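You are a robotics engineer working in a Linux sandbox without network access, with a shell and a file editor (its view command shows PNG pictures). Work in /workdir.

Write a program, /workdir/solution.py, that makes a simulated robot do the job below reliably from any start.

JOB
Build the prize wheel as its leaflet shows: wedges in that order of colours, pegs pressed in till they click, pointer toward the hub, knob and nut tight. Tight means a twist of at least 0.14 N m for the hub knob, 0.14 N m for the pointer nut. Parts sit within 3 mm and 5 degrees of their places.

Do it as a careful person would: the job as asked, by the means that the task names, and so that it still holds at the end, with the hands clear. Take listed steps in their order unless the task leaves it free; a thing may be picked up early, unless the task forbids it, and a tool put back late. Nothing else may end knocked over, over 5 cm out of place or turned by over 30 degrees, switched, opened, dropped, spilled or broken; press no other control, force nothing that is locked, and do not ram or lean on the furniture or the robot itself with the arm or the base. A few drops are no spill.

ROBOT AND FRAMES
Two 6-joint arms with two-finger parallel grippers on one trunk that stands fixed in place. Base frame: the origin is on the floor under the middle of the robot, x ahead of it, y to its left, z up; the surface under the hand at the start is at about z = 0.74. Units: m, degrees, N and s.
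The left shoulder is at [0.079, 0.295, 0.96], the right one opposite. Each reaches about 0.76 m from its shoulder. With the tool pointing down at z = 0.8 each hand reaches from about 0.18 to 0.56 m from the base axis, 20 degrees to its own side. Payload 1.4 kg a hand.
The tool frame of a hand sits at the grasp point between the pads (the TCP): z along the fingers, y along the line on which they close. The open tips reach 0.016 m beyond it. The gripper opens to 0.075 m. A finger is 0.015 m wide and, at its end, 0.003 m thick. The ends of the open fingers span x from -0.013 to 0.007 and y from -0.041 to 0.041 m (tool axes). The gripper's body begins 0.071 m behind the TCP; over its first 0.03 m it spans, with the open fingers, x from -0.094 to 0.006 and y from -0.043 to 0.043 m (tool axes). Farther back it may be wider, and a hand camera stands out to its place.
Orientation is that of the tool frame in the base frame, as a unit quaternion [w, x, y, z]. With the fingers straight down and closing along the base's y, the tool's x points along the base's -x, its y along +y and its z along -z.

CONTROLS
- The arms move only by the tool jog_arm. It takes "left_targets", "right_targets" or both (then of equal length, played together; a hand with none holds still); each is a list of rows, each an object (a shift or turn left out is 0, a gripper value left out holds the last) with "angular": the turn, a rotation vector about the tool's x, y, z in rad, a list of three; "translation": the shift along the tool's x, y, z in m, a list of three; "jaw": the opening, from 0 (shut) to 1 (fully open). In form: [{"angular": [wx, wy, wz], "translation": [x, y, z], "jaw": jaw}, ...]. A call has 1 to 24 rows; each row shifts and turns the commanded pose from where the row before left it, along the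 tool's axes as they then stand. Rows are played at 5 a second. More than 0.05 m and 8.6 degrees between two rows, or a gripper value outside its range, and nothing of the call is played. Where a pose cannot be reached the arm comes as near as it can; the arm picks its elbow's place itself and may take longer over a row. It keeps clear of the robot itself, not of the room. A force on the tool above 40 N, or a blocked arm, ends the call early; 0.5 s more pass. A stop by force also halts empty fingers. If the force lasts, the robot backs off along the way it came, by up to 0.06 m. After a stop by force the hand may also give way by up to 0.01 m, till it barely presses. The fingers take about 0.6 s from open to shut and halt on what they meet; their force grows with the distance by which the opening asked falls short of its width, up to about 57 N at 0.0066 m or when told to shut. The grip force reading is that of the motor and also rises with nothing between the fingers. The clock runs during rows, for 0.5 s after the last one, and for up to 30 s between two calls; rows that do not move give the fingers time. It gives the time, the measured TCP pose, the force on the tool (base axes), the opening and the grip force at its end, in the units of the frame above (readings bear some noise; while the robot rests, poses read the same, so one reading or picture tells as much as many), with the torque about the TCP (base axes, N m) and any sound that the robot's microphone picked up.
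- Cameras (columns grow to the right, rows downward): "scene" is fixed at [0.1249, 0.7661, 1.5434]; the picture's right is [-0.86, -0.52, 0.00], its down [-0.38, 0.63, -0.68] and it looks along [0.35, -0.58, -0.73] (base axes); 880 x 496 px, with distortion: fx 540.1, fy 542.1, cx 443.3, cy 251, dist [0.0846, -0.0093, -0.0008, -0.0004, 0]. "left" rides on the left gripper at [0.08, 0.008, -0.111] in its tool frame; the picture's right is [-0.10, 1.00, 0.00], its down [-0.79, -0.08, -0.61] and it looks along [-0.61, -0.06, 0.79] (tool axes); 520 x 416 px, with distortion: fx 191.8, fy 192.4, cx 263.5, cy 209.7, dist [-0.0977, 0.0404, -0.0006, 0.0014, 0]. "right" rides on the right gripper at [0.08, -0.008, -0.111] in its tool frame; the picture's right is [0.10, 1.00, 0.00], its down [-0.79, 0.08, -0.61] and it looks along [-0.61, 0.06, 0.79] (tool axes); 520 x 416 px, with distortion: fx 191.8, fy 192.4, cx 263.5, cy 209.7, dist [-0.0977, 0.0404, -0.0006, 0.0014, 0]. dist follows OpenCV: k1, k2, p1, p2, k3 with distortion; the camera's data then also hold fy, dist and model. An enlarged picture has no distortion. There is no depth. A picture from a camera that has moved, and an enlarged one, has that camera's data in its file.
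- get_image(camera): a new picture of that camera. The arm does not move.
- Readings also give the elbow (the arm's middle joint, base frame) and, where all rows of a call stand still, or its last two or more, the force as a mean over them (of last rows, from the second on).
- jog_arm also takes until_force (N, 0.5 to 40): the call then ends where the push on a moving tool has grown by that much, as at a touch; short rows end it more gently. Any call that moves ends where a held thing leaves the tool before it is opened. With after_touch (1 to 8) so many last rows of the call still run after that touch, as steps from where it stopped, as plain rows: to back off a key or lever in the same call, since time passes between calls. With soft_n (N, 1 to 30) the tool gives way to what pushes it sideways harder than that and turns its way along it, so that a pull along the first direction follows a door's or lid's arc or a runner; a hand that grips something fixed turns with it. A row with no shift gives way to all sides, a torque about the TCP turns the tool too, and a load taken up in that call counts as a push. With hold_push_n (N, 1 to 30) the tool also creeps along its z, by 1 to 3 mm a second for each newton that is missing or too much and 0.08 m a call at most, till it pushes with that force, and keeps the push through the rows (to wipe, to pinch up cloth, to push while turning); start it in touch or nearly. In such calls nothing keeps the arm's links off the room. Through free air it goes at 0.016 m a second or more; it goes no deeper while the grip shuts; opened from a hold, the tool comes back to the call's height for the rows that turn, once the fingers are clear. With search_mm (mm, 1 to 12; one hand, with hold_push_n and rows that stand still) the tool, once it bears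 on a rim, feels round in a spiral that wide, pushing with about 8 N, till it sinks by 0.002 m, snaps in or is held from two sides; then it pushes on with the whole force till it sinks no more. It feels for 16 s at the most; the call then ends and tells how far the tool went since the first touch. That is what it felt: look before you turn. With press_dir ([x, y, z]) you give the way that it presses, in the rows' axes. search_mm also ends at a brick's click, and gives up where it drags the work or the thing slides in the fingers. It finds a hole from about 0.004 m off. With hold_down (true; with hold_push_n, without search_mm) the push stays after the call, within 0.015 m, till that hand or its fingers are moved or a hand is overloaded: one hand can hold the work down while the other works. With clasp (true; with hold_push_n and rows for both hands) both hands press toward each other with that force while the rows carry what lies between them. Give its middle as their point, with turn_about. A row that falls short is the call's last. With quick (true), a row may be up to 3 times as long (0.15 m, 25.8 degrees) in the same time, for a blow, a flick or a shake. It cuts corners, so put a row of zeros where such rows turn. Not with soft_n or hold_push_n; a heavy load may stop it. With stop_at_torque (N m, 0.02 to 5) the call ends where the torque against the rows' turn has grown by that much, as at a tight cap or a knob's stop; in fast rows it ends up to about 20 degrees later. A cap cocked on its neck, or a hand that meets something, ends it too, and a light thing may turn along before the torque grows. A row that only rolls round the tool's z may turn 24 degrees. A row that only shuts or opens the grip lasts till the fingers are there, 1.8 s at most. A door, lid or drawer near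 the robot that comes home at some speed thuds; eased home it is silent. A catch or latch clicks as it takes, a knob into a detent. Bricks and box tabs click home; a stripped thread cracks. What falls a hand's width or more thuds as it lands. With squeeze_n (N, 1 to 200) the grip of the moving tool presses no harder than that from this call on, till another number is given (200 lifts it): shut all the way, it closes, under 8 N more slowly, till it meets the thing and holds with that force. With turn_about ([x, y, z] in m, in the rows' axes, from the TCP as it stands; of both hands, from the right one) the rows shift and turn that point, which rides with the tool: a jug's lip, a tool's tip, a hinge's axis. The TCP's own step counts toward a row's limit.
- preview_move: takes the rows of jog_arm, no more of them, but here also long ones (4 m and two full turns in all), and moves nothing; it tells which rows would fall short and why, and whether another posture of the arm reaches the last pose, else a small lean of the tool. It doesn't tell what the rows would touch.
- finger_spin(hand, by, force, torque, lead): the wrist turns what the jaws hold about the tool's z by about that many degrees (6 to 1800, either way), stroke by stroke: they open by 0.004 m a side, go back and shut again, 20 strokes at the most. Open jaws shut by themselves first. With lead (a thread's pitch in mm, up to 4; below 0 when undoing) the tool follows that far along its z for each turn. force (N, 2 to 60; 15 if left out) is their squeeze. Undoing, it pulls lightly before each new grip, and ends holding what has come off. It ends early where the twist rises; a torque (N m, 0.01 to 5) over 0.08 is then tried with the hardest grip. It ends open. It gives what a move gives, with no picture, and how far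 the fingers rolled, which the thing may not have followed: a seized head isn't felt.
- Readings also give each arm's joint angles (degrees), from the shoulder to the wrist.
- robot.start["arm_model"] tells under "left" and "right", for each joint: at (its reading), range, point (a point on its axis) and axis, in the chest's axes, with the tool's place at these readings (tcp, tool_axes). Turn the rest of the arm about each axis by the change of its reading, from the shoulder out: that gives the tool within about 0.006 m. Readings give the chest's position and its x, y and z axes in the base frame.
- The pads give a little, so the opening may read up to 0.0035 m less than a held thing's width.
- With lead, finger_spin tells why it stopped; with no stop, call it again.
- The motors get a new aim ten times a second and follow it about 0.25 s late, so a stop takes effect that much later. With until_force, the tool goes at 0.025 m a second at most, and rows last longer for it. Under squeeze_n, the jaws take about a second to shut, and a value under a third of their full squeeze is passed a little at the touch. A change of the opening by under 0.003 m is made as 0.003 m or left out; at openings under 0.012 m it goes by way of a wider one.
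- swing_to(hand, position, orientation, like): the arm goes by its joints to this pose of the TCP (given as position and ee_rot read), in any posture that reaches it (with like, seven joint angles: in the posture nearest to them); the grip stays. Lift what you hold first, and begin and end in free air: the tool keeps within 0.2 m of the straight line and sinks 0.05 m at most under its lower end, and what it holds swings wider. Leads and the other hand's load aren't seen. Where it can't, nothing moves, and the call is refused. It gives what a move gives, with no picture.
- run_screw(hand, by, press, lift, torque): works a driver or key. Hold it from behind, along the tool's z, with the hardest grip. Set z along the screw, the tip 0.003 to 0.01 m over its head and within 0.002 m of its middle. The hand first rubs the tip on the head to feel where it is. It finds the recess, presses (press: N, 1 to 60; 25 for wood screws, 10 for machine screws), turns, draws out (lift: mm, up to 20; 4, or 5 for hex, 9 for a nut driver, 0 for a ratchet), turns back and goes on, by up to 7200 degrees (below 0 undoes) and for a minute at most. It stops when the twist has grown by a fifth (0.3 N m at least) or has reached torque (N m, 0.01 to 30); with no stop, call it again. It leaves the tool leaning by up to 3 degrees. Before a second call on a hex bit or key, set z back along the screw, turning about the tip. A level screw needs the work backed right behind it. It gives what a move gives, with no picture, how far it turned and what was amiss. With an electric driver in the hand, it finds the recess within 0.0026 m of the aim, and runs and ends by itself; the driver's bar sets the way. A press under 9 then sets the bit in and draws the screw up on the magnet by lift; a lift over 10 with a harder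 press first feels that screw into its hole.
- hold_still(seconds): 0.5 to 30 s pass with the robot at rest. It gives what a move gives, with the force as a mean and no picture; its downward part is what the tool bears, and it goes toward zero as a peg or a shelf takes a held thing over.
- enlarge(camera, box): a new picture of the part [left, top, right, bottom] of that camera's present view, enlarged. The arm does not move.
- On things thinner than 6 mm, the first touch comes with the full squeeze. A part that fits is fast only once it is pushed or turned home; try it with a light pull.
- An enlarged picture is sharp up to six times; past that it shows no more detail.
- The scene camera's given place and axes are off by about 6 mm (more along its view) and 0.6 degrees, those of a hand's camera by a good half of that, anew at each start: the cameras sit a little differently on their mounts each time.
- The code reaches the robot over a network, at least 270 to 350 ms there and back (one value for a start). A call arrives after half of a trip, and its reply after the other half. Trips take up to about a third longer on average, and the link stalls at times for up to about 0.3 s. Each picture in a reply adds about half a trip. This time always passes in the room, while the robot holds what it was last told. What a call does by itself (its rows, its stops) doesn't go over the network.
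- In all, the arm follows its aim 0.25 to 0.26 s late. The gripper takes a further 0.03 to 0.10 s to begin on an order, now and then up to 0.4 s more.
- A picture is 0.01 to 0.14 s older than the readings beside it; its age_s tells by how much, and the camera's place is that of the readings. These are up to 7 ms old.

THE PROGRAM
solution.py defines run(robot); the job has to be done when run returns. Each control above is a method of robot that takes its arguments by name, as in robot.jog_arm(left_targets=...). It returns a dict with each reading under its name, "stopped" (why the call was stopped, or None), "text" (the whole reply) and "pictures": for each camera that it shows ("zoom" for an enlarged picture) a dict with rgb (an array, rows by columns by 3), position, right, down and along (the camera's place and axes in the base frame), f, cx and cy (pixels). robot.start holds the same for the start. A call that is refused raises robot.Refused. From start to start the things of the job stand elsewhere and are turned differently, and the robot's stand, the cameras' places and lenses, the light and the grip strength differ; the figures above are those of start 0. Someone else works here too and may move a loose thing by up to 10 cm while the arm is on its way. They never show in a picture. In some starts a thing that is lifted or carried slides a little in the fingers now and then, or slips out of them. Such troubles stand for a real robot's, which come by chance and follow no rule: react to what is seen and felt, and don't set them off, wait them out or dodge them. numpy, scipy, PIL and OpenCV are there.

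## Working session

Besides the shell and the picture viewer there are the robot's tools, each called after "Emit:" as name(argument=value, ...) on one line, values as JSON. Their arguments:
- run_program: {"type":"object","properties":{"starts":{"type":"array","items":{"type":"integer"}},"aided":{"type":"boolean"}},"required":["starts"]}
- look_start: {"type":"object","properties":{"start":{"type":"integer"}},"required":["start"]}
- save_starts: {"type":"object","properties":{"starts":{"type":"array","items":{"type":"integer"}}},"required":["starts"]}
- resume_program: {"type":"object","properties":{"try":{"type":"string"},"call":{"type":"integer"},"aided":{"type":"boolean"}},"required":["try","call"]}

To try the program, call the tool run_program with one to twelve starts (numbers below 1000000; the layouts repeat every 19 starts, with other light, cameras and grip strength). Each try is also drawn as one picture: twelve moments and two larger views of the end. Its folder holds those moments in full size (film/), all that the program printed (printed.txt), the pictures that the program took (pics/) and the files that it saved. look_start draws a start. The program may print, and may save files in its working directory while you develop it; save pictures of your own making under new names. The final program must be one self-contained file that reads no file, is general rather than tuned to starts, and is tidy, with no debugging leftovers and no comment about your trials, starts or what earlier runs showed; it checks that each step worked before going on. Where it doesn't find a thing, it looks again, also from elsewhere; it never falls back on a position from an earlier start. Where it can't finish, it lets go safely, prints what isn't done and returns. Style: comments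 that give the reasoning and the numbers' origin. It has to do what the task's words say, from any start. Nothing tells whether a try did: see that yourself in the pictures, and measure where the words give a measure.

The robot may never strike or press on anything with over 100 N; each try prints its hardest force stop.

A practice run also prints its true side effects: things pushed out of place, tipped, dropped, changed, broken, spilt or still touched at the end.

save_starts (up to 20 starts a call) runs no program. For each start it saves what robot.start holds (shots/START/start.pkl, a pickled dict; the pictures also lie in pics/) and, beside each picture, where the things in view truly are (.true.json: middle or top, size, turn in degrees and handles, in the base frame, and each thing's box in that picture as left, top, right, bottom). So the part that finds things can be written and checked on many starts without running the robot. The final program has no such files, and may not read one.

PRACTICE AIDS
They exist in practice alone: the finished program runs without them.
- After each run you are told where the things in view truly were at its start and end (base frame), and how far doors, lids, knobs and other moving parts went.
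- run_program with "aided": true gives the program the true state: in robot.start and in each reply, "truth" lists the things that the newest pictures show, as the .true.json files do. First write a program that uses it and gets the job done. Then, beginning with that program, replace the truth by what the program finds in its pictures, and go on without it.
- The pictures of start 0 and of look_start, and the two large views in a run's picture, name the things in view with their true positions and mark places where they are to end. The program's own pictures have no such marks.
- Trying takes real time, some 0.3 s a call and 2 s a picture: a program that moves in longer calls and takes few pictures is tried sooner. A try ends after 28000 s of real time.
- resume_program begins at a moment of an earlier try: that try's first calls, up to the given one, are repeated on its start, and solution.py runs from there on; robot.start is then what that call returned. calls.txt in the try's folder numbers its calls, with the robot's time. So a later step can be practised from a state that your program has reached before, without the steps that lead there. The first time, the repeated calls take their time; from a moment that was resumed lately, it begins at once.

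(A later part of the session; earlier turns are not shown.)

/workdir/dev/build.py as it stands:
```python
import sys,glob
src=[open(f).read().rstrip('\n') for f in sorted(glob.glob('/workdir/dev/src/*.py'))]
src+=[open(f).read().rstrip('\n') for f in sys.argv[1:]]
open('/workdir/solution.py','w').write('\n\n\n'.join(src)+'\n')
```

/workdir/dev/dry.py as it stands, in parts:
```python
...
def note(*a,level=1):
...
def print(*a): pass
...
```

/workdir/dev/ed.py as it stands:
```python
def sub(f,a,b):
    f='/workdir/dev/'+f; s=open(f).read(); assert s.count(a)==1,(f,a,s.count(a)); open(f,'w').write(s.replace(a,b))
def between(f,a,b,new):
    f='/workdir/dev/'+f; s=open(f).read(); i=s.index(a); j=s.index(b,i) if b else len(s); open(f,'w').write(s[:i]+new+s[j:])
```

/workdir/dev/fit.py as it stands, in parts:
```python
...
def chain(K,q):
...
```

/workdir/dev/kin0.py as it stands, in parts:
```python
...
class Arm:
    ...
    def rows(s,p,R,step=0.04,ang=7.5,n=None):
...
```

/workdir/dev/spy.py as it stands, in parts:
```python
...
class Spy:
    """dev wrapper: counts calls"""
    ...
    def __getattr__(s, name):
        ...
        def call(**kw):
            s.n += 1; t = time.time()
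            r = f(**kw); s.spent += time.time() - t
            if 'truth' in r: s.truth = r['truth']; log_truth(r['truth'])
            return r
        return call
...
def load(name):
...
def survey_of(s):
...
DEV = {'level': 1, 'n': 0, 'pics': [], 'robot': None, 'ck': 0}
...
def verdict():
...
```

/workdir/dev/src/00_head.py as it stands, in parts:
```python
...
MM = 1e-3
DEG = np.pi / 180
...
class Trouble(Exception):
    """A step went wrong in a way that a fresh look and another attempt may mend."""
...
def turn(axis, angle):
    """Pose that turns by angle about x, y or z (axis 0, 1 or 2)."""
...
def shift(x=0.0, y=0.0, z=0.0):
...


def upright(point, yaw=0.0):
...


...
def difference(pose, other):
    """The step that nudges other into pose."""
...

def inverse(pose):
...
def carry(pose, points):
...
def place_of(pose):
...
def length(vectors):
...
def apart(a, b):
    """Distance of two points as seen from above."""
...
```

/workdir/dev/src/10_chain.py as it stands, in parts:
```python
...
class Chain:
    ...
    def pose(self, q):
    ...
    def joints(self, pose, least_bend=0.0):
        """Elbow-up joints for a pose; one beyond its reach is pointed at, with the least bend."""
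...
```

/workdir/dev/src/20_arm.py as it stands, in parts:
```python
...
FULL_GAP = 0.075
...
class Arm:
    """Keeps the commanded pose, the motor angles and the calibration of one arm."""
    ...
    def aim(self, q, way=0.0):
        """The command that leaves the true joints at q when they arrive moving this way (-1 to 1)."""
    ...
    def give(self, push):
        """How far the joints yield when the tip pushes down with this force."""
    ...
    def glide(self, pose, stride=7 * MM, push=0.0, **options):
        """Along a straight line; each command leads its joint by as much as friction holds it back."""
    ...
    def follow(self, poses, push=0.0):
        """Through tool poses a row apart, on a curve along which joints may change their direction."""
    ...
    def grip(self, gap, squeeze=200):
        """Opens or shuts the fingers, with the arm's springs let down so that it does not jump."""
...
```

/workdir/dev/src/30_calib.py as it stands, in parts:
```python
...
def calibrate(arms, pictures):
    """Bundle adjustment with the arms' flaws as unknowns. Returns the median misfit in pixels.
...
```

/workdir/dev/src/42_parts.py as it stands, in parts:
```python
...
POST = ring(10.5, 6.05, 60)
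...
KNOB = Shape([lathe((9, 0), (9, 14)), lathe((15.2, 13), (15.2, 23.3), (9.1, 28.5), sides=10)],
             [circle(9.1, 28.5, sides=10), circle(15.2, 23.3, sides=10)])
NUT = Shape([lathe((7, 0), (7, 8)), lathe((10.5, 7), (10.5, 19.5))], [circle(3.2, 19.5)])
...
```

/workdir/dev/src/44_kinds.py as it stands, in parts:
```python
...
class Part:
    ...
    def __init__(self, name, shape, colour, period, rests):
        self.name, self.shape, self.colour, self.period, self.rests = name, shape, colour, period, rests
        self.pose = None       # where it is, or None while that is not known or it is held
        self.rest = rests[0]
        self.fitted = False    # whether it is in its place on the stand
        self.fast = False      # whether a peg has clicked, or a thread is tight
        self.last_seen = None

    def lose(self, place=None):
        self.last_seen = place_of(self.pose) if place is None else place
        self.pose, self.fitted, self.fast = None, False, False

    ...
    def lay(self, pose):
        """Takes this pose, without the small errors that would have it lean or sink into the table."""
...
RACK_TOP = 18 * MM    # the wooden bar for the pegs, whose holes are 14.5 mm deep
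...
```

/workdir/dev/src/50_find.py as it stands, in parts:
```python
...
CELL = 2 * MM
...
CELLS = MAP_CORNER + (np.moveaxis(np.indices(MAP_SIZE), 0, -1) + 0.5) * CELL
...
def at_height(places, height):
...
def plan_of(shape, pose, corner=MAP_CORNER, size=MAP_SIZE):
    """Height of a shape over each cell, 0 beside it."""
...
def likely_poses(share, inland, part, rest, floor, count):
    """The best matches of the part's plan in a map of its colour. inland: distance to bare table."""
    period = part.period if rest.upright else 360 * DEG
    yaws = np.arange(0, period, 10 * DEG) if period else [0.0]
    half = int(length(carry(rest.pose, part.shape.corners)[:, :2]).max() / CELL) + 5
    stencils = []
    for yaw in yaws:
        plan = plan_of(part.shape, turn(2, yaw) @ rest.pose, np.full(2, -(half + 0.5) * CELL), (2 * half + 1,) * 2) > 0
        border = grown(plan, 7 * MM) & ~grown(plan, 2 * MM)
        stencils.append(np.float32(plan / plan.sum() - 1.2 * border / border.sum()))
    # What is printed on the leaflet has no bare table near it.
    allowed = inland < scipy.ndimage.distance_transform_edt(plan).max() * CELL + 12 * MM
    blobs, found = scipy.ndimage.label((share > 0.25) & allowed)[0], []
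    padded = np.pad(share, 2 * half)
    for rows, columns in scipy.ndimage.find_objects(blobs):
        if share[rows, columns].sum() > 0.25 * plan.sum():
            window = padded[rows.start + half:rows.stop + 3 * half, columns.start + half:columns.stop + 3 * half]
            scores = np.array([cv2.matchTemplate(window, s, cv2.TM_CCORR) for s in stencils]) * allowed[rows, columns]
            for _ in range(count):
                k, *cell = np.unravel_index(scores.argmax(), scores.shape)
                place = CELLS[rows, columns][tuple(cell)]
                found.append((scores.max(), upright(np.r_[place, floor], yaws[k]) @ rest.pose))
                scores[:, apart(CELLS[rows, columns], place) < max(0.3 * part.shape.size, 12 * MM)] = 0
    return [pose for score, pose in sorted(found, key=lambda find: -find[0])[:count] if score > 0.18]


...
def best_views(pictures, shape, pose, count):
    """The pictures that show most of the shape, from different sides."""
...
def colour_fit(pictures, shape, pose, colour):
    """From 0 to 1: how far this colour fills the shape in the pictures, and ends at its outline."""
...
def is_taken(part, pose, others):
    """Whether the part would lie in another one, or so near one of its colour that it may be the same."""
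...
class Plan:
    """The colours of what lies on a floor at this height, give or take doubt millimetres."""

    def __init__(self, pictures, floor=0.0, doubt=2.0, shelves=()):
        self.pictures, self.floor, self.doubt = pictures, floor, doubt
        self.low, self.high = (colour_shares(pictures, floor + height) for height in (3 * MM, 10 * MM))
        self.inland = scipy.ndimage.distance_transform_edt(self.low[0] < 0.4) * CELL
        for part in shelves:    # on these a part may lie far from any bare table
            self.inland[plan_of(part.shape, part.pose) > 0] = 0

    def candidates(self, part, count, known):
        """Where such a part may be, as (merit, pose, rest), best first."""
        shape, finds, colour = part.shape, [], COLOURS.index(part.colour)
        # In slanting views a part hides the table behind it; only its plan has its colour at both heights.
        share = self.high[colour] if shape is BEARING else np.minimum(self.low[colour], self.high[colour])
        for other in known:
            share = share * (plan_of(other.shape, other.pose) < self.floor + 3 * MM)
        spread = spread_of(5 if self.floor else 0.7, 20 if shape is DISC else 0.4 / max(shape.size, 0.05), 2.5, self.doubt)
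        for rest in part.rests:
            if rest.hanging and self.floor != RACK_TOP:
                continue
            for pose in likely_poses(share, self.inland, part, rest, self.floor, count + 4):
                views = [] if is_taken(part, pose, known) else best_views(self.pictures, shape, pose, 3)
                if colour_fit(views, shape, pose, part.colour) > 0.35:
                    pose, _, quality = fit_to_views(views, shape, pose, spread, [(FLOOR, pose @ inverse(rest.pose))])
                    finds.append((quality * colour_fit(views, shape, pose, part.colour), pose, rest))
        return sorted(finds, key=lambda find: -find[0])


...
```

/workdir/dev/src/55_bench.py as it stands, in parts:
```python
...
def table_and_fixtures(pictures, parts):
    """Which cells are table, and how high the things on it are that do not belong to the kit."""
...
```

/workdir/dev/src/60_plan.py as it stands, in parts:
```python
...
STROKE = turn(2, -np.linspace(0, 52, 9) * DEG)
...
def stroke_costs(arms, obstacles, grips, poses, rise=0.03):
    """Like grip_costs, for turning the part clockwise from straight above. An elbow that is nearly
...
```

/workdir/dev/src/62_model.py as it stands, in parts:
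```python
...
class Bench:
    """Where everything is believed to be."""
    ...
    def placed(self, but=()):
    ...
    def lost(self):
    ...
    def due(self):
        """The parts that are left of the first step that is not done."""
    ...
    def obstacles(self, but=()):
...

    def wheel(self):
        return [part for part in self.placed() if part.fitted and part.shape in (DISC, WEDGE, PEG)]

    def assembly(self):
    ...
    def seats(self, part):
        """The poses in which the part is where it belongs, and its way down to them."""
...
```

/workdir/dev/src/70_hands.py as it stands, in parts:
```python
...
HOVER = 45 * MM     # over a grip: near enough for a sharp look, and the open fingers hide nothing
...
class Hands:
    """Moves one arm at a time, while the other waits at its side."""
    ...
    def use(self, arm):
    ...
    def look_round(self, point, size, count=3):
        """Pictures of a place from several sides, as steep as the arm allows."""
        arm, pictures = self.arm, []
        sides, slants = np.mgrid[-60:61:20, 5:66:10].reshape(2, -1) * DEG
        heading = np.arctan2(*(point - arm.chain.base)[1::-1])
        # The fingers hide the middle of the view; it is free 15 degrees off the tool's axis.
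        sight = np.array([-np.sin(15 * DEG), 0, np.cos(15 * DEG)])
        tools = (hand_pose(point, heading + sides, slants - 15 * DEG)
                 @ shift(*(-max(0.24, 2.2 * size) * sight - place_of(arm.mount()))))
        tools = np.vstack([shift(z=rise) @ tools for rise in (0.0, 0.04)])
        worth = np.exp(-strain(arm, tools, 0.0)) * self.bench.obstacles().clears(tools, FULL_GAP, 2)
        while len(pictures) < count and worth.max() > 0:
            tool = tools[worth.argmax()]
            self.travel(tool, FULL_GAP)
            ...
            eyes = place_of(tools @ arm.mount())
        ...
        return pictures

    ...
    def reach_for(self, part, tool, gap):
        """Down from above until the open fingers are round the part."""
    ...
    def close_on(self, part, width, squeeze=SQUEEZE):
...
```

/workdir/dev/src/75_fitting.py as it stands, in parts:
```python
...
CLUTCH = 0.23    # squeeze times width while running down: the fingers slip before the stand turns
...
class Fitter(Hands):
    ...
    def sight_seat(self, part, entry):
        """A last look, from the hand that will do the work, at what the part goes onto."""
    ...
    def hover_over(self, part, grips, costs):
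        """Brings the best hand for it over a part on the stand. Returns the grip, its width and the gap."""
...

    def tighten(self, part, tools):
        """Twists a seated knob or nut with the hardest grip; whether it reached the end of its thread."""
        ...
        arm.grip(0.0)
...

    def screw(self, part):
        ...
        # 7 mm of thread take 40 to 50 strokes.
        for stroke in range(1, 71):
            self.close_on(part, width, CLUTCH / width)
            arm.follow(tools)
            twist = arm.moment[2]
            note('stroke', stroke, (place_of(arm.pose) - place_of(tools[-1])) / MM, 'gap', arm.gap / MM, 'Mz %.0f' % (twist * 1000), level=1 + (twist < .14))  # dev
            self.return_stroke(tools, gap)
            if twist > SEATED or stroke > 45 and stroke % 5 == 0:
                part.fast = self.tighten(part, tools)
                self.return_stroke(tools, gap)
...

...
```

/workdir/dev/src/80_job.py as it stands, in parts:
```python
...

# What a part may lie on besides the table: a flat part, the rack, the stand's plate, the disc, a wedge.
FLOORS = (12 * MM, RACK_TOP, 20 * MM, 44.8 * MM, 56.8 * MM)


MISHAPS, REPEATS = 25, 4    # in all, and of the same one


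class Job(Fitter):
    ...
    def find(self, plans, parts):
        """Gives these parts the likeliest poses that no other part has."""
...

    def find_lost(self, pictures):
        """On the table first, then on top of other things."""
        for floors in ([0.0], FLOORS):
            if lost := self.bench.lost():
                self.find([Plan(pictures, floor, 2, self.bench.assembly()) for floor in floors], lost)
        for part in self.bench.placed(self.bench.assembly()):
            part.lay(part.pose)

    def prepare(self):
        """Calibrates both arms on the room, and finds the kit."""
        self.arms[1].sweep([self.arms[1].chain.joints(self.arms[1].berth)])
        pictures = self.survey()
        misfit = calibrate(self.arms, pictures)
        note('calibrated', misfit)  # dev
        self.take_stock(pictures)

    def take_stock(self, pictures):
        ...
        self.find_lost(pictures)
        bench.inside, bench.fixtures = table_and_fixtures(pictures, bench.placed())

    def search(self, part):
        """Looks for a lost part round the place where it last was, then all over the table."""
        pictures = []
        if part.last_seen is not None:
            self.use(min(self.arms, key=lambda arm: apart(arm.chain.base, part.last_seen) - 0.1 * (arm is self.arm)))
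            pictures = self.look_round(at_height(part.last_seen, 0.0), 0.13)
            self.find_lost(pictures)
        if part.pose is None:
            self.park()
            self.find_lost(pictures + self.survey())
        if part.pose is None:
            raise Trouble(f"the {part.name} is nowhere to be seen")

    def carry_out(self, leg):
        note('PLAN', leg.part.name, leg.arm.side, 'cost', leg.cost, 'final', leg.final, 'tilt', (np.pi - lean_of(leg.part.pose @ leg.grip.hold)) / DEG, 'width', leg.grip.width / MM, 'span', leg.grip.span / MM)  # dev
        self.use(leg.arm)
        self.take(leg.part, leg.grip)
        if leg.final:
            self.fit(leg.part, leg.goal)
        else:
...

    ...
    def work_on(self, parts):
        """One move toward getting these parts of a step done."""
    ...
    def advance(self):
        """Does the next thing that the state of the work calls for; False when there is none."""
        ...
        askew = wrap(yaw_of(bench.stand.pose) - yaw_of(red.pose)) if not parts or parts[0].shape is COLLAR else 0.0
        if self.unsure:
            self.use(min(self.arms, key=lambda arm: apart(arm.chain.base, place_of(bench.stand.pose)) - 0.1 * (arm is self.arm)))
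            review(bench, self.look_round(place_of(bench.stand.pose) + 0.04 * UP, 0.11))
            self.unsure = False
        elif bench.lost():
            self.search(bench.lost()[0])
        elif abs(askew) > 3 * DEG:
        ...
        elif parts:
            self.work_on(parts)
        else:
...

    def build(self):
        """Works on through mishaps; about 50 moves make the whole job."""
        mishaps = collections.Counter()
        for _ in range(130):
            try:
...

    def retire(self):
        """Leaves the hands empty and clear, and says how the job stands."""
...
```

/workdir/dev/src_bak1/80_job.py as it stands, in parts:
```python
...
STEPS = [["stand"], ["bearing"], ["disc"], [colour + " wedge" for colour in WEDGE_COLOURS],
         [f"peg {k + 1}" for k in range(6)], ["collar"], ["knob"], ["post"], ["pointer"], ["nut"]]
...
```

```bash
cd /workdir && cat > dev/e.py <<'E'
exec(open('/workdir/dev/ed.py').read())
between('src/80_job.py','    def search(self, part):','    def carry_out(self, leg):','''    def search(self, part):
        """Looks for a lost part round the place where it last was, then all over the table."""
        bench, places = self.bench, carry(turn(2, part.sought * 2.4), np.array([[0.03, 0, 0]])) + AREAS    # new views each time
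        if part.last_seen is not None:
            places = [at_height(part.last_seen, 0.0), *places[np.argsort(apart(places, part.last_seen))]]
        for place in places:
            pictures = self.look_round(place, 0.13)
            for other in bench.placed(bench.assembly()):    # what fell may have knocked other things on
                views = best_views(pictures, other.shape, other.pose, 3) if apart(place_of(other.pose), place) < 0.13 else []
                if views and all(colour_fit([view], other.shape, other.pose, other.colour) < 0.35 for view in views):
                    note('gone', other.name)  # dev
                    other.lose()
            self.find_lost(pictures)
            if part.pose is not None:
                return
        part.sought += 1
        raise Trouble(f"the {part.name} is nowhere to be seen")

''')
sub('src/80_job.py','''

# What a part may lie on''','''# Middles of the patches in which the table is searched from near by.
AREAS = np.array([(x, y, 0.0) for y in (0.55, 0.33, 0.11, -0.11, -0.33) for x in (0.38, 0.6)])
# What a part may lie on''')
sub('src/80_job.py','''        if self.unsure:
            self.use(min(self.arms, key=lambda arm: apart(arm.chain.base, place_of(bench.stand.pose)) - 0.1 * (arm is self.arm)))
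''','''        # What was sought in vain waits for its turn: it may show once other things have been moved.
        at_hand = [part for part in parts if part.pose is not None]
        wanted = [part for part in bench.lost() if not part.sought or part in parts and not at_hand]
        if self.unsure:
''')
sub('src/80_job.py','''        elif bench.lost():
            self.search(bench.lost()[0])''','''        elif wanted:
            self.search(wanted[0])''')
sub('src/80_job.py','self.work_on(parts)','self.work_on(at_hand)')
sub('src/70_hands.py','''        arm, pictures = self.arm, []
        sides''','''        self.use(min(self.arms, key=lambda arm: apart(arm.chain.base, point) - 0.1 * (arm is self.arm)))
        arm, pictures = self.arm, []
        sides''')
sub('src/44_kinds.py','''        self.last_seen = None
''','''        self.strokes = 0       # given to its thread so far
        self.last_seen = None
        self.sought = 0        # searches that were in vain
''')
sub('src/44_kinds.py','self.pose, self.fitted, self.fast = None, False, False','self.pose, self.fitted, self.fast, self.strokes = None, False, False, 0')
sub('src/75_fitting.py','''        for stroke in range(1, 71):
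            self.close_on(part, width, CLUTCH / width)
            arm.follow(tools)
            twist = arm.moment[2]
            note('stroke', stroke,''','''        for _ in range(70):
            self.close_on(part, width, CLUTCH / width)
            arm.follow(tools)
            twist, part.strokes = arm.moment[2], part.strokes + 1
            note('stroke', part.strokes,''')
sub('src/75_fitting.py','''stroke > 45 and stroke % 5 == 0:
                part.fast = self.tighten(part, tools)''','''part.strokes > 45 and part.strokes % 5 == 0:
                part.fast = self.tighten(part)''')
sub('src/75_fitting.py','def tighten(self, part, tools):','def tighten(self, part):')
sub('src/80_job.py','''        misfit = calibrate(self.arms, pictures)
        note('calibrated', misfit)  # dev
''','''        calibrate(self.arms, pictures)
''')
E
python dev/e.py; cat dev/src/30_calib.py; sed -n 1,16p dev/src/80_job.py
```

```text
# ---------------------------------------------------------------------------------------------
# Self-calibration: the joint zeros are off by a degree or so, and the room itself is the target
# ---------------------------------------------------------------------------------------------

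def feature_tracks(pictures):
    """Spots seen in three or more pictures, as arrays of picture, spot and undistorted place."""
    sift = cv2.SIFT_create(1800, contrastThreshold=0.015)
    pixels, flats, looks = [], [], []
    for picture in pictures:
        spots, look = sift.detectAndCompute(cv2.cvtColor(picture.rgb, cv2.COLOR_RGB2GRAY), None)
        pixels.append(np.array([spot.pt for spot in spots]) - 0.25)    # SIFT's upsampling offset
        flats.append(picture.undistort(pixels[-1]))
        looks.append(np.sqrt(look / look.sum(1, keepdims=True)))
    first = np.cumsum([0] + [len(flat) for flat in flats])
    links = []
    for i, j in itertools.combinations(range(len(pictures)), 2):
        likeness = looks[i] @ looks[j].T
        best, rows = likeness.argmax(1), np.arange(len(likeness))
        mutual, nearest = likeness.argmax(0)[best] == rows, 1 - likeness[rows, best]
        likeness[rows, best] = 0
        # Lowe's ratio test; a spot that stays put in the picture lies on the hand itself.
        good = mutual & (nearest < 0.6 * (1 - likeness.max(1))) & (length(pixels[i] - pixels[j][best]) > 4)
        a, b = rows[good], best[good]
        if len(a) >= 20:
            _, fits = cv2.findEssentialMat(flats[i][a], flats[j][b], np.eye(3), cv2.RANSAC, 0.99,
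                                           1 / pictures[i].focal[0], 40)
            if fits is not None and fits.sum() >= 20:
                links.append(np.c_[first[i] + a, first[j] + b][fits[:, 0] > 0])
    graph = scipy.sparse.coo_matrix((np.ones(sum(map(len, links))), np.vstack(links).T), (first[-1],) * 2)
    spot = scipy.sparse.csgraph.connected_components(graph, directed=False)[1]
    view = np.repeat(np.arange(len(pictures)), np.diff(first))
    views = np.bincount(np.unique(np.c_[spot, view], axis=0)[:, 0])
    keep = ((views >= 3) & (views == np.bincount(spot)))[spot]
    return view[keep], np.unique(spot[keep], return_inverse=True)[1], np.vstack(flats)[keep]


def calibrate(arms, pictures):
    """Bundle adjustment with the arms' flaws as unknowns. Returns the median misfit in pixels.

    Each spot is a direction and an inverse distance from the first camera that saw it, which also
    suits spots across the room. Each picture has a little joint error of its own besides.
    """
    view, spot, seen = feature_tracks(pictures)
    count, flaw_count, focal = len(pictures), len(FLAW_SPREAD), pictures[0].focal[0]
    spread = np.r_[np.tile(FLAW_SPREAD, 2), np.tile(0.02 * DEG + 0.4 * BACKLASH, count)]
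    unknowns = np.zeros(len(spread))

    def place_cameras(values):
        for arm, flaws in zip(arms, values[:2 * flaw_count].reshape(2, -1)):
            arm.flaws = flaws
        for picture, extra in zip(pictures, values[2 * flaw_count:].reshape(-1, 6)):
            picture.locate(extra)
        return np.array([picture.pose for picture in pictures])

    # The flaws are small, so how they move the cameras is worked out once.
    poses, effect = place_cameras(unknowns), np.zeros((count, 6, len(spread)))
    for k, picture in enumerate(pictures):
        effect[k, :, 2 * flaw_count + 6 * k:][:, :6] = picture.arm.chain.jacobian(picture.joints,
                                                                                 place_of(poses[k]))
    for k in range(2 * flaw_count):
        moved = place_cameras(1e-4 * np.eye(len(spread))[k])
        effect[:, :, k] = [difference(a, b) / 1e-4 for a, b in zip(moved, poses)]
    effect = effect.reshape(6 * count, -1)

    rays = np.einsum("nij,nj->ni", poses[view, :3, :3], unit(np.c_[seen, np.ones(len(seen))]))
    first = np.unique(spot, return_index=True)[1]
    anchor, direction = place_of(poses)[view[first]], rays[first]
    trials = np.linspace(0.1, 7, 60)
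    baseline = anchor[spot] - place_of(poses)[view]
    nearness = trials[np.argmin([np.bincount(spot, np.minimum(length(
        unit(direction[spot] + trial * baseline) - rays), 0.3)) for trial in trials], axis=0)]

    def blocks(values, columns, total):
        return scipy.sparse.bsr_matrix((values, columns, np.arange(len(values) + 1)),
                                       shape=(values.shape[1] * len(values), values.shape[2] * total))

    for round_ in range(30):
        poses = place_cameras(unknowns)
        to_camera = np.swapaxes(poses[view, :3, :3], 1, 2)
        baseline = anchor[spot] - place_of(poses)[view]
        sight = direction[spot] + nearness[spot, None] * baseline
        local = np.einsum("nij,nj->ni", to_camera, sight)
        depth = np.maximum(local[:, 2:], 0.05)
        misfit = (local[:, :2] / depth - seen) * focal
        scale = max(0.5, 10 * 0.8 ** round_)      # outliers are shed step by step
        weight = 1 / (0.6 * scale * np.sqrt(1 + (length(misfit) / scale) ** 2))
        slope = np.concatenate([np.tile(np.eye(2), (len(seen), 1, 1)), -(local[:, :2] / depth)[..., None]], 2)
        slope = slope * (focal * weight[:, None] / depth)[..., None] @ to_camera
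        across = unit(np.cross(direction, [0.3, 0.5, 0.8]))
        tangents = np.stack([across, np.cross(direction, across)], 2)
        by_camera = blocks(np.concatenate([slope @ cross_matrix(sight), -slope * nearness[spot, None, None]], 2),
                           view, count).tocsr()
        by_spot = slope @ np.concatenate([tangents[spot], baseline[..., None]], 2)
        normal = np.tile(np.eye(3), (len(first), 1, 1))
        np.add.at(normal, spot, np.swapaxes(by_spot, 1, 2) @ by_spot)
        loose = blocks(np.linalg.inv(normal), np.arange(len(first)), len(first)).tocsr()
        by_spot = blocks(by_spot, spot, len(first)).tocsr()
        residual, both = (misfit * weight[:, None]).ravel(), by_camera.T @ by_spot
        reduced = (by_camera.T @ by_camera - both @ loose @ both.T).toarray()
        pull = by_camera.T @ residual - both @ (loose @ (by_spot.T @ residual))
        step = -np.linalg.solve(effect.T @ reduced @ effect + np.diag(spread ** -2.0),
                                effect.T @ pull + unknowns / spread ** 2)
        spot_step = -(loose @ (by_spot.T @ residual + both.T @ (effect @ step))).reshape(-1, 3)
        unknowns = unknowns + step
        direction = unit(direction + np.einsum("nij,nj->ni", tangents, spot_step[:, :2]))
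        nearness = np.clip(nearness + np.clip(spot_step[:, 2], -1, 1), 0, 10)
    place_cameras(unknowns)
    return np.median(length(misfit))
# ---------------------------------------------------------------------------------------------
# The job
# ---------------------------------------------------------------------------------------------

# Views of the table for the left hand (mirrored for the right): x, y, height, heading, tilt. They
# also move every joint widely, which the calibration needs.
SURVEY = [(0.30, 0.42, 0.24, 0, 0), (0.42, 0.50, 0.19, -20, 15), (0.55, 0.36, 0.21, 10, 17),
          (0.42, 0.35, 0.18, -70, 45), (0.36, 0.33, 0.19, 0, -15), (0.40, 0.25, 0.29, -55, 20),
          (0.50, 0.20, 0.19, 10, 15), (0.30, 0.17, 0.23, 50, 5), (0.50, 0.10, 0.23, -10, 30),
          (0.38, 0.08, 0.19, -100, -15), (0.46, -0.02, 0.22, -15, 35), (0.32, 0.05, 0.26, -20, 15),
          (0.40, 0.22, 0.18, -15, 55)]
# Middles of the patches in which the table is searched from near by.
AREAS = np.array([(x, y, 0.0) for y in (0.55, 0.33, 0.11, -0.11, -0.33) for x in (0.38, 0.6)])
# What a part may lie on besides the table: a flat part, the rack, the stand's plate, the disc, a wedge.
FLOORS = (12 * MM, RACK_TOP, 20 * MM, 44.8 * MM, 56.8 * MM)
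```

```bash
cd /workdir && cat > dev/e.py <<'E'
exec(open('/workdir/dev/ed.py').read())
sub('src/30_calib.py',''' as unknowns. Returns the median misfit in pixels.''',' as unknowns.')
sub('src/30_calib.py','''    return np.median(length(misfit))''','''    note('calibrated', np.median(length(misfit)))  # dev''')
sub('src/80_job.py','''        part.sought += 1
''','''        part.sought, self.unsure = part.sought + 1, bench.stand.fitted
''')
sub('src/80_job.py','''          (0.40, 0.22, 0.18, -15, 55)]
''','''          (0.40, 0.22, 0.18, -15, 55)]
''')
sub('src/80_job.py','''

MISHAPS, REPEATS''','''
MISHAPS, REPEATS''')
sub('src/80_job.py','for _ in range(130):','for _ in range(MOVES):')
sub('src/80_job.py','''MISHAPS, REPEATS = 25, 4    # in all, and of the same one''','''MOVES = 150                 # about 50 make the whole job
MISHAPS, REPEATS = 25, 4    # put up with in all, and of the same one''')
sub('src/80_job.py','''"""Works on through mishaps; about 50 moves make the whole job."""''','''"""Works on through mishaps, for as long as there is hope."""''')
sub('spy.py','''            s.n += 1; t = time.time()
''','''            s.n += 1; t = time.time()
            if 'inject' in DEV and name == 'jog_arm':
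                k, gap = DEV.pop('inject'); rows = next(v for u, v in kw.items() if u.endswith('targets')); rows[min(k, len(rows) - 1)]['jaw'] = float(min(gap / FULL_GAP, 1))
''')
E
python dev/e.py; cat > dev/drop.py <<'E'
START = int(os.getcwd().split('start')[-1].split('/')[0]) if 'start' in os.getcwd() else 0
RNG = np.random.default_rng(START); MISHAPS = 999; MOVES = 400
_send, _take = Arm.send, Hands.take
def send(self, commands, jaw=None, **o):
    k = DEV.pop('drop', None)
    if k is None: return _send(self, commands, jaw, **o)
    k = min(k, len(commands) - 2); DEV['inject'] = (k, self.gap + 0.012)
    _send(self, commands[:k + 3], jaw, **o); note('DROP', DEV['job'].load.part.name, 'row', k, place_of(self.pose) / MM); self.grip(0.0)
    DEV['dropped'].append(DEV['job'].load.part.name)
    raise Trouble('dev drop %d' % DEV['robot'].n)
Arm.send = send; DEV['dropped'] = []
def take(self, part, grip):
    _take(self, part, grip)
    if RNG.random() < DEV['rate'](part): DEV['drop'] = int(RNG.integers(2, 8))
Hands.take = take
def torque_test(job, part):
    """friction baseline, further tightening, then undoing"""
    bench = job.bench; costs = stroke_costs(job.arms, bench.obstacles([part]), part.rest.firm, part.pose[None])[:, 0]
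    hold, width, gap = job.hover_over(part, part.rest.firm, costs); arm = job.arm
    job.sight_seat(part, place_of(part.pose)); pose = bench.seats(part)[0][0]; axis = upright(place_of(pose))
    def ramp(sign, n, most, push):
        start, tw = arm.pose, []
        for angle in np.arange(n) * DEG:
            q = arm.chain.joints(axis @ turn(2, -sign * angle) @ inverse(axis) @ start)
            arm.send([arm.aim(q + arm.give(push), sign * np.eye(6)[5])]); tw.append(arm.moment[2])
            if abs(tw[-1]) > most: break
        note('RAMP', part.name, sign, 'turned', difference(arm.pose, start)[2] / DEG, np.array(tw) * 100); arm.send([arm.aim(arm.joints)])
    tool = pose @ STROKE[4] @ hold
    job.reach_for(part, tool, gap); ramp(1, 10, 9, 0); ramp(-1, 10, 9, 0)
    job.close_on(part, width, 200); ramp(-1, 22, 0.9, 10); arm.grip(gap); arm.glide(shift(z=HOVER) @ arm.pose)
    job.sight_seat(part, place_of(part.pose))
def main(robot):
    robot = DEV['robot'] = Spy(robot); job = DEV['job'] = Job(robot); DEV['rate'] = lambda part: 0
    job.prepare()
    if START < 100:    # the real job with many slips
        DEV['rate'] = lambda part: (0.9 if part.shape in (KNOB, NUT, POST) else 0.4) * (part.name not in DEV['dropped']) * job.bench.stand.fitted
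        job.build(); verdict()
        if not job.bench.due():
            for name in ('knob', 'nut'): torque_test(job, job.bench.parts[name])
    else:
        names = ['knob', 'nut', 'post']; advance = job.advance
        DEV['rate'] = lambda part: job.bench.stand.fitted and (part.rest.upright or part.shape is POST and RNG.random() < .4)
        def step():
            left = [n for n in names if job.bench.parts[n].sought < 1 and not job.bench.parts[n].fitted]
            if not left or time.time() - T0 > 2000: return False
            STEPS[1:] = [[min(left, key=lambda n: DEV['dropped'].count(n) - 0.5 * (job.bench.parts[n].shape is not POST and not job.bench.parts[n].rest.upright) * 9)], ['bearing']]
            return advance()
        job.advance = step; job.build()
    job.retire()
E
python dev/build.py dev/spy.py dev/drop.py; cat > dev/t.py <<'E'
exec(open('/workdir/dev/lib.py').read())
for s in map(int,sys.argv[1:]):
    r,arms,P=survey_of(s);job=Job.__new__(Job);job.arms=arms;B=job.bench=Bench(arms);job.take_stock(P)
    plans=[Plan(P,f,2) for f in (0.0,*FLOORS)];out=[];seen=set()
    for p in B.parts.values():
        if (p.shape,p.colour) in seen: continue
        seen.add((p.shape,p.colour))
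        f=[(m,pl.floor,place_of(T)) for pl in plans for m,T,rest in pl.candidates(p,1,B.placed()) if m>.2 and not is_taken(p,T,B.placed())]
        out+=['%s %.2f f%d (%d,%d)'%(p.name,m,fl/MM,*(x[:2]/MM)) for m,fl,x in f]
    print(s,out,flush=True)
E
(OMP_NUM_THREADS=1 python dev/t.py 0 1 2 3 4 & OMP_NUM_THREADS=1 python dev/t.py 7 8 9 11 12; wait); rm -f log.txt
```

```text
7 ['stand 0.38 f18 (546,-24)', 'stand 0.35 f20 (545,-24)', 'bearing 0.20 f18 (651,-5)', 'red wedge 0.23 f20 (550,-235)', 'blue wedge 0.25 f20 (431,-347)', 'green wedge 0.23 f20 (555,-350)', 'peg 1 0.22 f0 (658,-20)', 'peg 1 0.21 f0 (358,572)', 'collar 0.26 f18 (299,92)', 'collar 0.24 f20 (290,90)', 'collar 0.26 f56 (678,-350)', 'knob 0.23 f12 (676,-18)', 'knob 0.21 f12 (669,-29)', 'post 0.26 f56 (839,225)', 'post 0.23 f56 (861,221)', 'pointer 0.25 f20 (392,98)', 'pointer 0.20 f44 (644,-367)', 'nut 0.21 f20 (424,26)']
0 ['stand 0.30 f18 (603,144)', 'stand 0.28 f20 (605,143)', 'bearing 0.21 f18 (709,174)', 'bearing 0.21 f20 (707,173)', 'bearing 0.20 f56 (395,700)', 'red wedge 0.22 f20 (641,-43)', 'yellow wedge 0.46 f20 (513,-155)', 'green wedge 0.25 f20 (621,-135)', 'peg 1 0.27 f18 (370,317)', 'peg 1 0.22 f18 (366,299)', 'collar 0.22 f18 (453,169)', 'collar 0.20 f20 (452,169)', 'collar 0.31 f56 (751,-168)', 'collar 0.24 f56 (744,-167)', 'knob 0.22 f12 (725,58)', 'knob 0.20 f12 (727,150)', 'pointer 0.24 f12 (468,393)', 'pointer 0.33 f18 (466,419)', 'pointer 0.21 f18 (465,393)', 'pointer 0.30 f20 (466,417)']
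8 ['stand 0.44 f18 (617,-4)', 'stand 0.40 f20 (614,-2)', 'bearing 0.21 f12 (766,20)', 'bearing 0.22 f18 (404,-63)', 'bearing 0.21 f20 (403,-63)', 'red wedge 0.24 f20 (684,-200)', 'blue wedge 0.24 f18 (553,-348)', 'blue wedge 0.23 f20 (553,-348)', 'green wedge 0.29 f18 (643,-337)', 'green wedge 0.24 f20 (641,-337)', 'purple wedge 0.25 f20 (565,-218)', 'peg 1 0.27 f0 (765,-87)', 'peg 1 0.26 f0 (765,-296)', 'peg 1 0.20 f0 (765,41)', 'peg 1 0.23 f20 (455,292)', 'peg 1 0.22 f20 (492,221)', 'collar 0.24 f0 (843,267)', 'collar 0.36 f12 (901,247)', 'collar 0.26 f12 (901,210)', 'collar 0.21 f18 (513,-136)', 'collar 0.36 f56 (794,-322)', 'collar 0.34 f56 (798,-322)', 'collar 0.27 f56 (788,-327)', 'knob 0.24 f18 (708,-79)', 'knob 0.23 f20 (706,-77)', 'post 0.24 f0 (367,-18)', 'post 0.20 f56 (343,76)']
1 ['stand 0.46 f18 (527,-55)', 'stand 0.27 f20 (516,-54)', 'red wedge 0.26 f20 (541,-257)', 'yellow wedge 0.20 f44 (338,-374)', 'orange wedge 0.45 f20 (320,-273)', 'green wedge 0.26 f18 (516,-402)', 'green wedge 0.25 f20 (515,-401)', 'peg 1 0.24 f0 (655,-53)', 'peg 1 0.22 f0 (660,-351)', 'peg 1 0.24 f18 (368,343)', 'peg 1 0.30 f20 (368,341)', 'peg 1 0.21 f44 (244,410)', 'collar 0.23 f56 (690,-380)', 'knob 0.22 f12 (681,-72)', 'knob 0.21 f12 (670,-60)', 'post 0.22 f56 (845,201)']
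9 ['stand 0.45 f18 (621,-52)', 'stand 0.39 f20 (619,-52)', 'stand 0.21 f44 (586,-58)', 'red wedge 0.23 f20 (629,-262)', 'green wedge 0.23 f12 (630,-365)', 'green wedge 0.33 f18 (637,-380)', 'green wedge 0.29 f20 (635,-380)', 'peg 1 0.20 f0 (756,-10)', 'collar 0.21 f0 (834,211)', 'collar 0.20 f12 (390,-220)', 'collar 0.33 f56 (781,-375)', 'collar 0.32 f56 (784,-375)', 'collar 0.31 f56 (778,-376)', 'knob 0.21 f18 (789,-393)', 'knob 0.21 f18 (789,-380)', 'knob 0.21 f20 (788,-379)', 'knob 0.22 f44 (776,-401)', 'pointer 0.24 f18 (489,64)', 'pointer 0.24 f20 (491,63)', 'nut 0.21 f18 (385,-280)', 'nut 0.21 f18 (385,-282)', 'nut 0.20 f18 (385,-272)']
2 ['stand 0.39 f18 (585,79)', 'stand 0.34 f20 (583,79)', 'stand 0.20 f44 (563,77)', 'bearing 0.24 f18 (412,363)', 'bearing 0.22 f18 (479,153)', 'bearing 0.24 f20 (413,363)', 'bearing 0.20 f20 (478,153)', 'bearing 0.23 f44 (464,154)', 'red wedge 0.21 f18 (594,-113)', 'red wedge 0.21 f20 (593,-113)', 'peg 1 0.20 f0 (715,-232)', 'collar 0.24 f0 (809,336)', 'collar 0.31 f12 (867,313)', 'collar 0.29 f12 (862,259)', 'collar 0.31 f56 (746,-251)', 'collar 0.30 f56 (743,-251)']
11 ['stand 0.43 f18 (533,39)', 'stand 0.40 f20 (528,39)', 'red wedge 0.22 f20 (552,-167)', 'green wedge 0.26 f18 (593,-306)', 'green wedge 0.25 f20 (592,-306)', 'purple wedge 0.22 f20 (451,-186)', 'peg 1 0.23 f0 (665,-255)', 'peg 1 0.22 f0 (664,39)', 'peg 1 0.23 f18 (682,75)', 'collar 0.23 f0 (769,291)', 'collar 0.22 f18 (370,17)', 'collar 0.28 f56 (696,-290)', 'collar 0.25 f56 (690,-290)', 'post 0.28 f56 (864,292)', 'post 0.27 f56 (851,291)', 'pointer 0.39 f20 (379,477)', 'pointer 0.29 f20 (379,480)', 'nut 0.21 f18 (427,-105)', 'nut 0.21 f20 (427,-103)', 'nut 0.22 f56 (888,311)']
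3 ['stand 0.35 f18 (550,-24)', 'stand 0.27 f20 (544,-25)', 'bearing 0.22 f18 (667,52)', 'bearing 0.20 f20 (663,52)', 'orange wedge 0.30 f18 (313,-268)', 'orange wedge 0.28 f20 (313,-269)', 'green wedge 0.25 f20 (558,-346)', 'peg 1 0.24 f0 (659,-318)', 'peg 1 0.23 f18 (326,273)', 'collar 0.32 f12 (817,223)', 'collar 0.30 f56 (686,-350)', 'post 0.23 f56 (849,227)', 'post 0.21 f56 (870,224)', 'pointer 0.20 f12 (378,373)', 'pointer 0.21 f18 (377,369)', 'pointer 0.39 f20 (376,334)', 'nut 0.26 f20 (344,-169)']
12 ['stand 0.36 f20 (529,-8)', 'yellow wedge 0.22 f20 (354,-333)', 'green wedge 0.25 f20 (563,-319)', 'purple wedge 0.20 f18 (448,-265)', 'peg 1 0.22 f0 (659,-288)', 'peg 1 0.26 f18 (305,117)', 'collar 0.32 f12 (818,222)', 'collar 0.30 f18 (808,219)', 'collar 0.21 f18 (347,-16)', 'collar 0.27 f20 (803,217)', 'collar 0.28 f56 (688,-318)', 'collar 0.26 f56 (684,-317)', 'knob 0.23 f12 (681,5)', 'knob 0.22 f12 (685,17)', 'knob 0.21 f18 (674,2)', 'knob 0.21 f20 (673,1)', 'knob 0.20 f20 (677,20)', 'post 0.25 f56 (845,223)', 'post 0.22 f56 (871,224)', 'nut 0.23 f18 (291,-197)', 'nut 0.20 f20 (301,-202)', 'nut 0.21 f56 (900,242)']
4 ['stand 0.37 f18 (586,95)', 'stand 0.35 f20 (584,95)', 'stand 0.22 f44 (556,97)', 'bearing 0.25 f44 (312,681)', 'green wedge 0.26 f20 (610,-237)', 'purple wedge 0.24 f20 (488,-121)', 'collar 0.32 f56 (731,-167)', 'collar 0.26 f56 (740,-168)', 'knob 0.23 f12 (718,153)', 'pointer 0.28 f20 (479,299)', 'nut 0.20 f18 (348,22)']
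```

```bash
cd /workdir && grep -h "found" runs/04[45]*/log.txt | sed 's/~ //' | awk '{n=$3; i=4; if ($4=="wedge"|| $3=="peg") {i=5; n=($3=="peg"?"peg":"wedge")}; if(!(n in m)||$i<m[n])m[n]=$i} END{for(n in m) printf "%s %s; ", n, m[n]; print ""}'; grep -h calibrated runs/04[45]*/log.txt | tr '\n' ' '
cat > dev/e.py <<'E'
exec(open('/workdir/dev/ed.py').read())
sub('src/50_find.py','''    """The colours of what lies on a floor at this height, give or take doubt millimetres."""

    def __init__(self, pictures, floor=0.0, doubt=2.0, shelves=()):''','''    """The colours of what lies on a floor at this height, give or take doubt millimetres.

    shelf is a map of where there is such a floor; for the table, the pictures tell that.
    """

    def __init__(self, pictures, floor=0.0, doubt=2.0, shelf=None):''')
sub('src/50_find.py','''        self.inland = scipy.ndimage.distance_transform_edt(self.low[0] < 0.4) * CELL
        for part in shelves:    # on these a part may lie far from any bare table
            self.inland[plan_of(part.shape, part.pose) > 0] = 0
''','''        self.inland = scipy.ndimage.distance_transform_edt(self.low[0] < 0.4 if shelf is None else ~shelf) * CELL
''')
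sub('src/50_find.py','inland: distance to bare table.','inland: distance to the floor.')
between('src/80_job.py','    def find_lost(self, pictures):','    def prepare(self):','''    def find_lost(self, pictures):
        """On the table first, then on top of other things."""
        bench = self.bench
        self.find([Plan(pictures)], bench.lost())
        if bench.lost():
            shelves = [(floor, bench.shelf(floor)) for floor in FLOORS]
            self.find([Plan(pictures, floor, 2, shelf) for floor, shelf in shelves if shelf.any()], bench.lost())
        for part in bench.placed(bench.assembly()):
            part.lay(part.pose)

''')
sub('src/80_job.py','''        self.find_lost(pictures)
        bench.inside, bench.fixtures = table_and_fixtures(pictures, bench.placed())
''','''        bench.inside, bench.fixtures = table_and_fixtures(pictures, bench.placed())
        self.find_lost(pictures)
        bench.inside, bench.fixtures = table_and_fixtures(pictures, bench.placed())
''')
sub('src/62_model.py','''    def wheel(self):''','''    def shelf(self, height):
        """The cells within reach where a part or the rack has a top about this high."""
        tops = [plan_of(part.shape, part.pose) for part in self.placed()]
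        tops.append(RACK_TOP * np.isclose(self.fixtures, RACK_TOP + 1 * MM))
        near = np.min([apart(CELLS, arm.chain.base) for arm in self.arms], axis=0) < 0.7
        return near & (np.abs(np.array(tops) - height) < 2.5 * MM).any(0)

    def wheel(self):''')
E
python dev/e.py; cp -r dev/found dev/found_bak2; (OMP_NUM_THREADS=1 python dev/stock.py 0 2 8 5 & OMP_NUM_THREADS=1 python dev/stock.py 11 12 9 17; wait); python dev/build.py dev/spy.py dev/drop.py
```

```text
wedge 0.64; stand 0.61; nut 0.48; bearing 0.49; knob 0.52; pointer 0.63; peg 0.51; disc 0.58; post 0.53; collar 0.58; 
#55 calibrated 0.22 #55 calibrated 0.21 #55 calibrated 0.22 #55 calibrated 0.26 #55 calibrated 0.22 #55 calibrated 0.22 #55 calibrated 0.23 #55 calibrated 0.21 0 t17 []
11 t22 []
2 t19 []
12 t18 []
8 t17 []
9 t17 []
5 t17 []
17 t16 []
```

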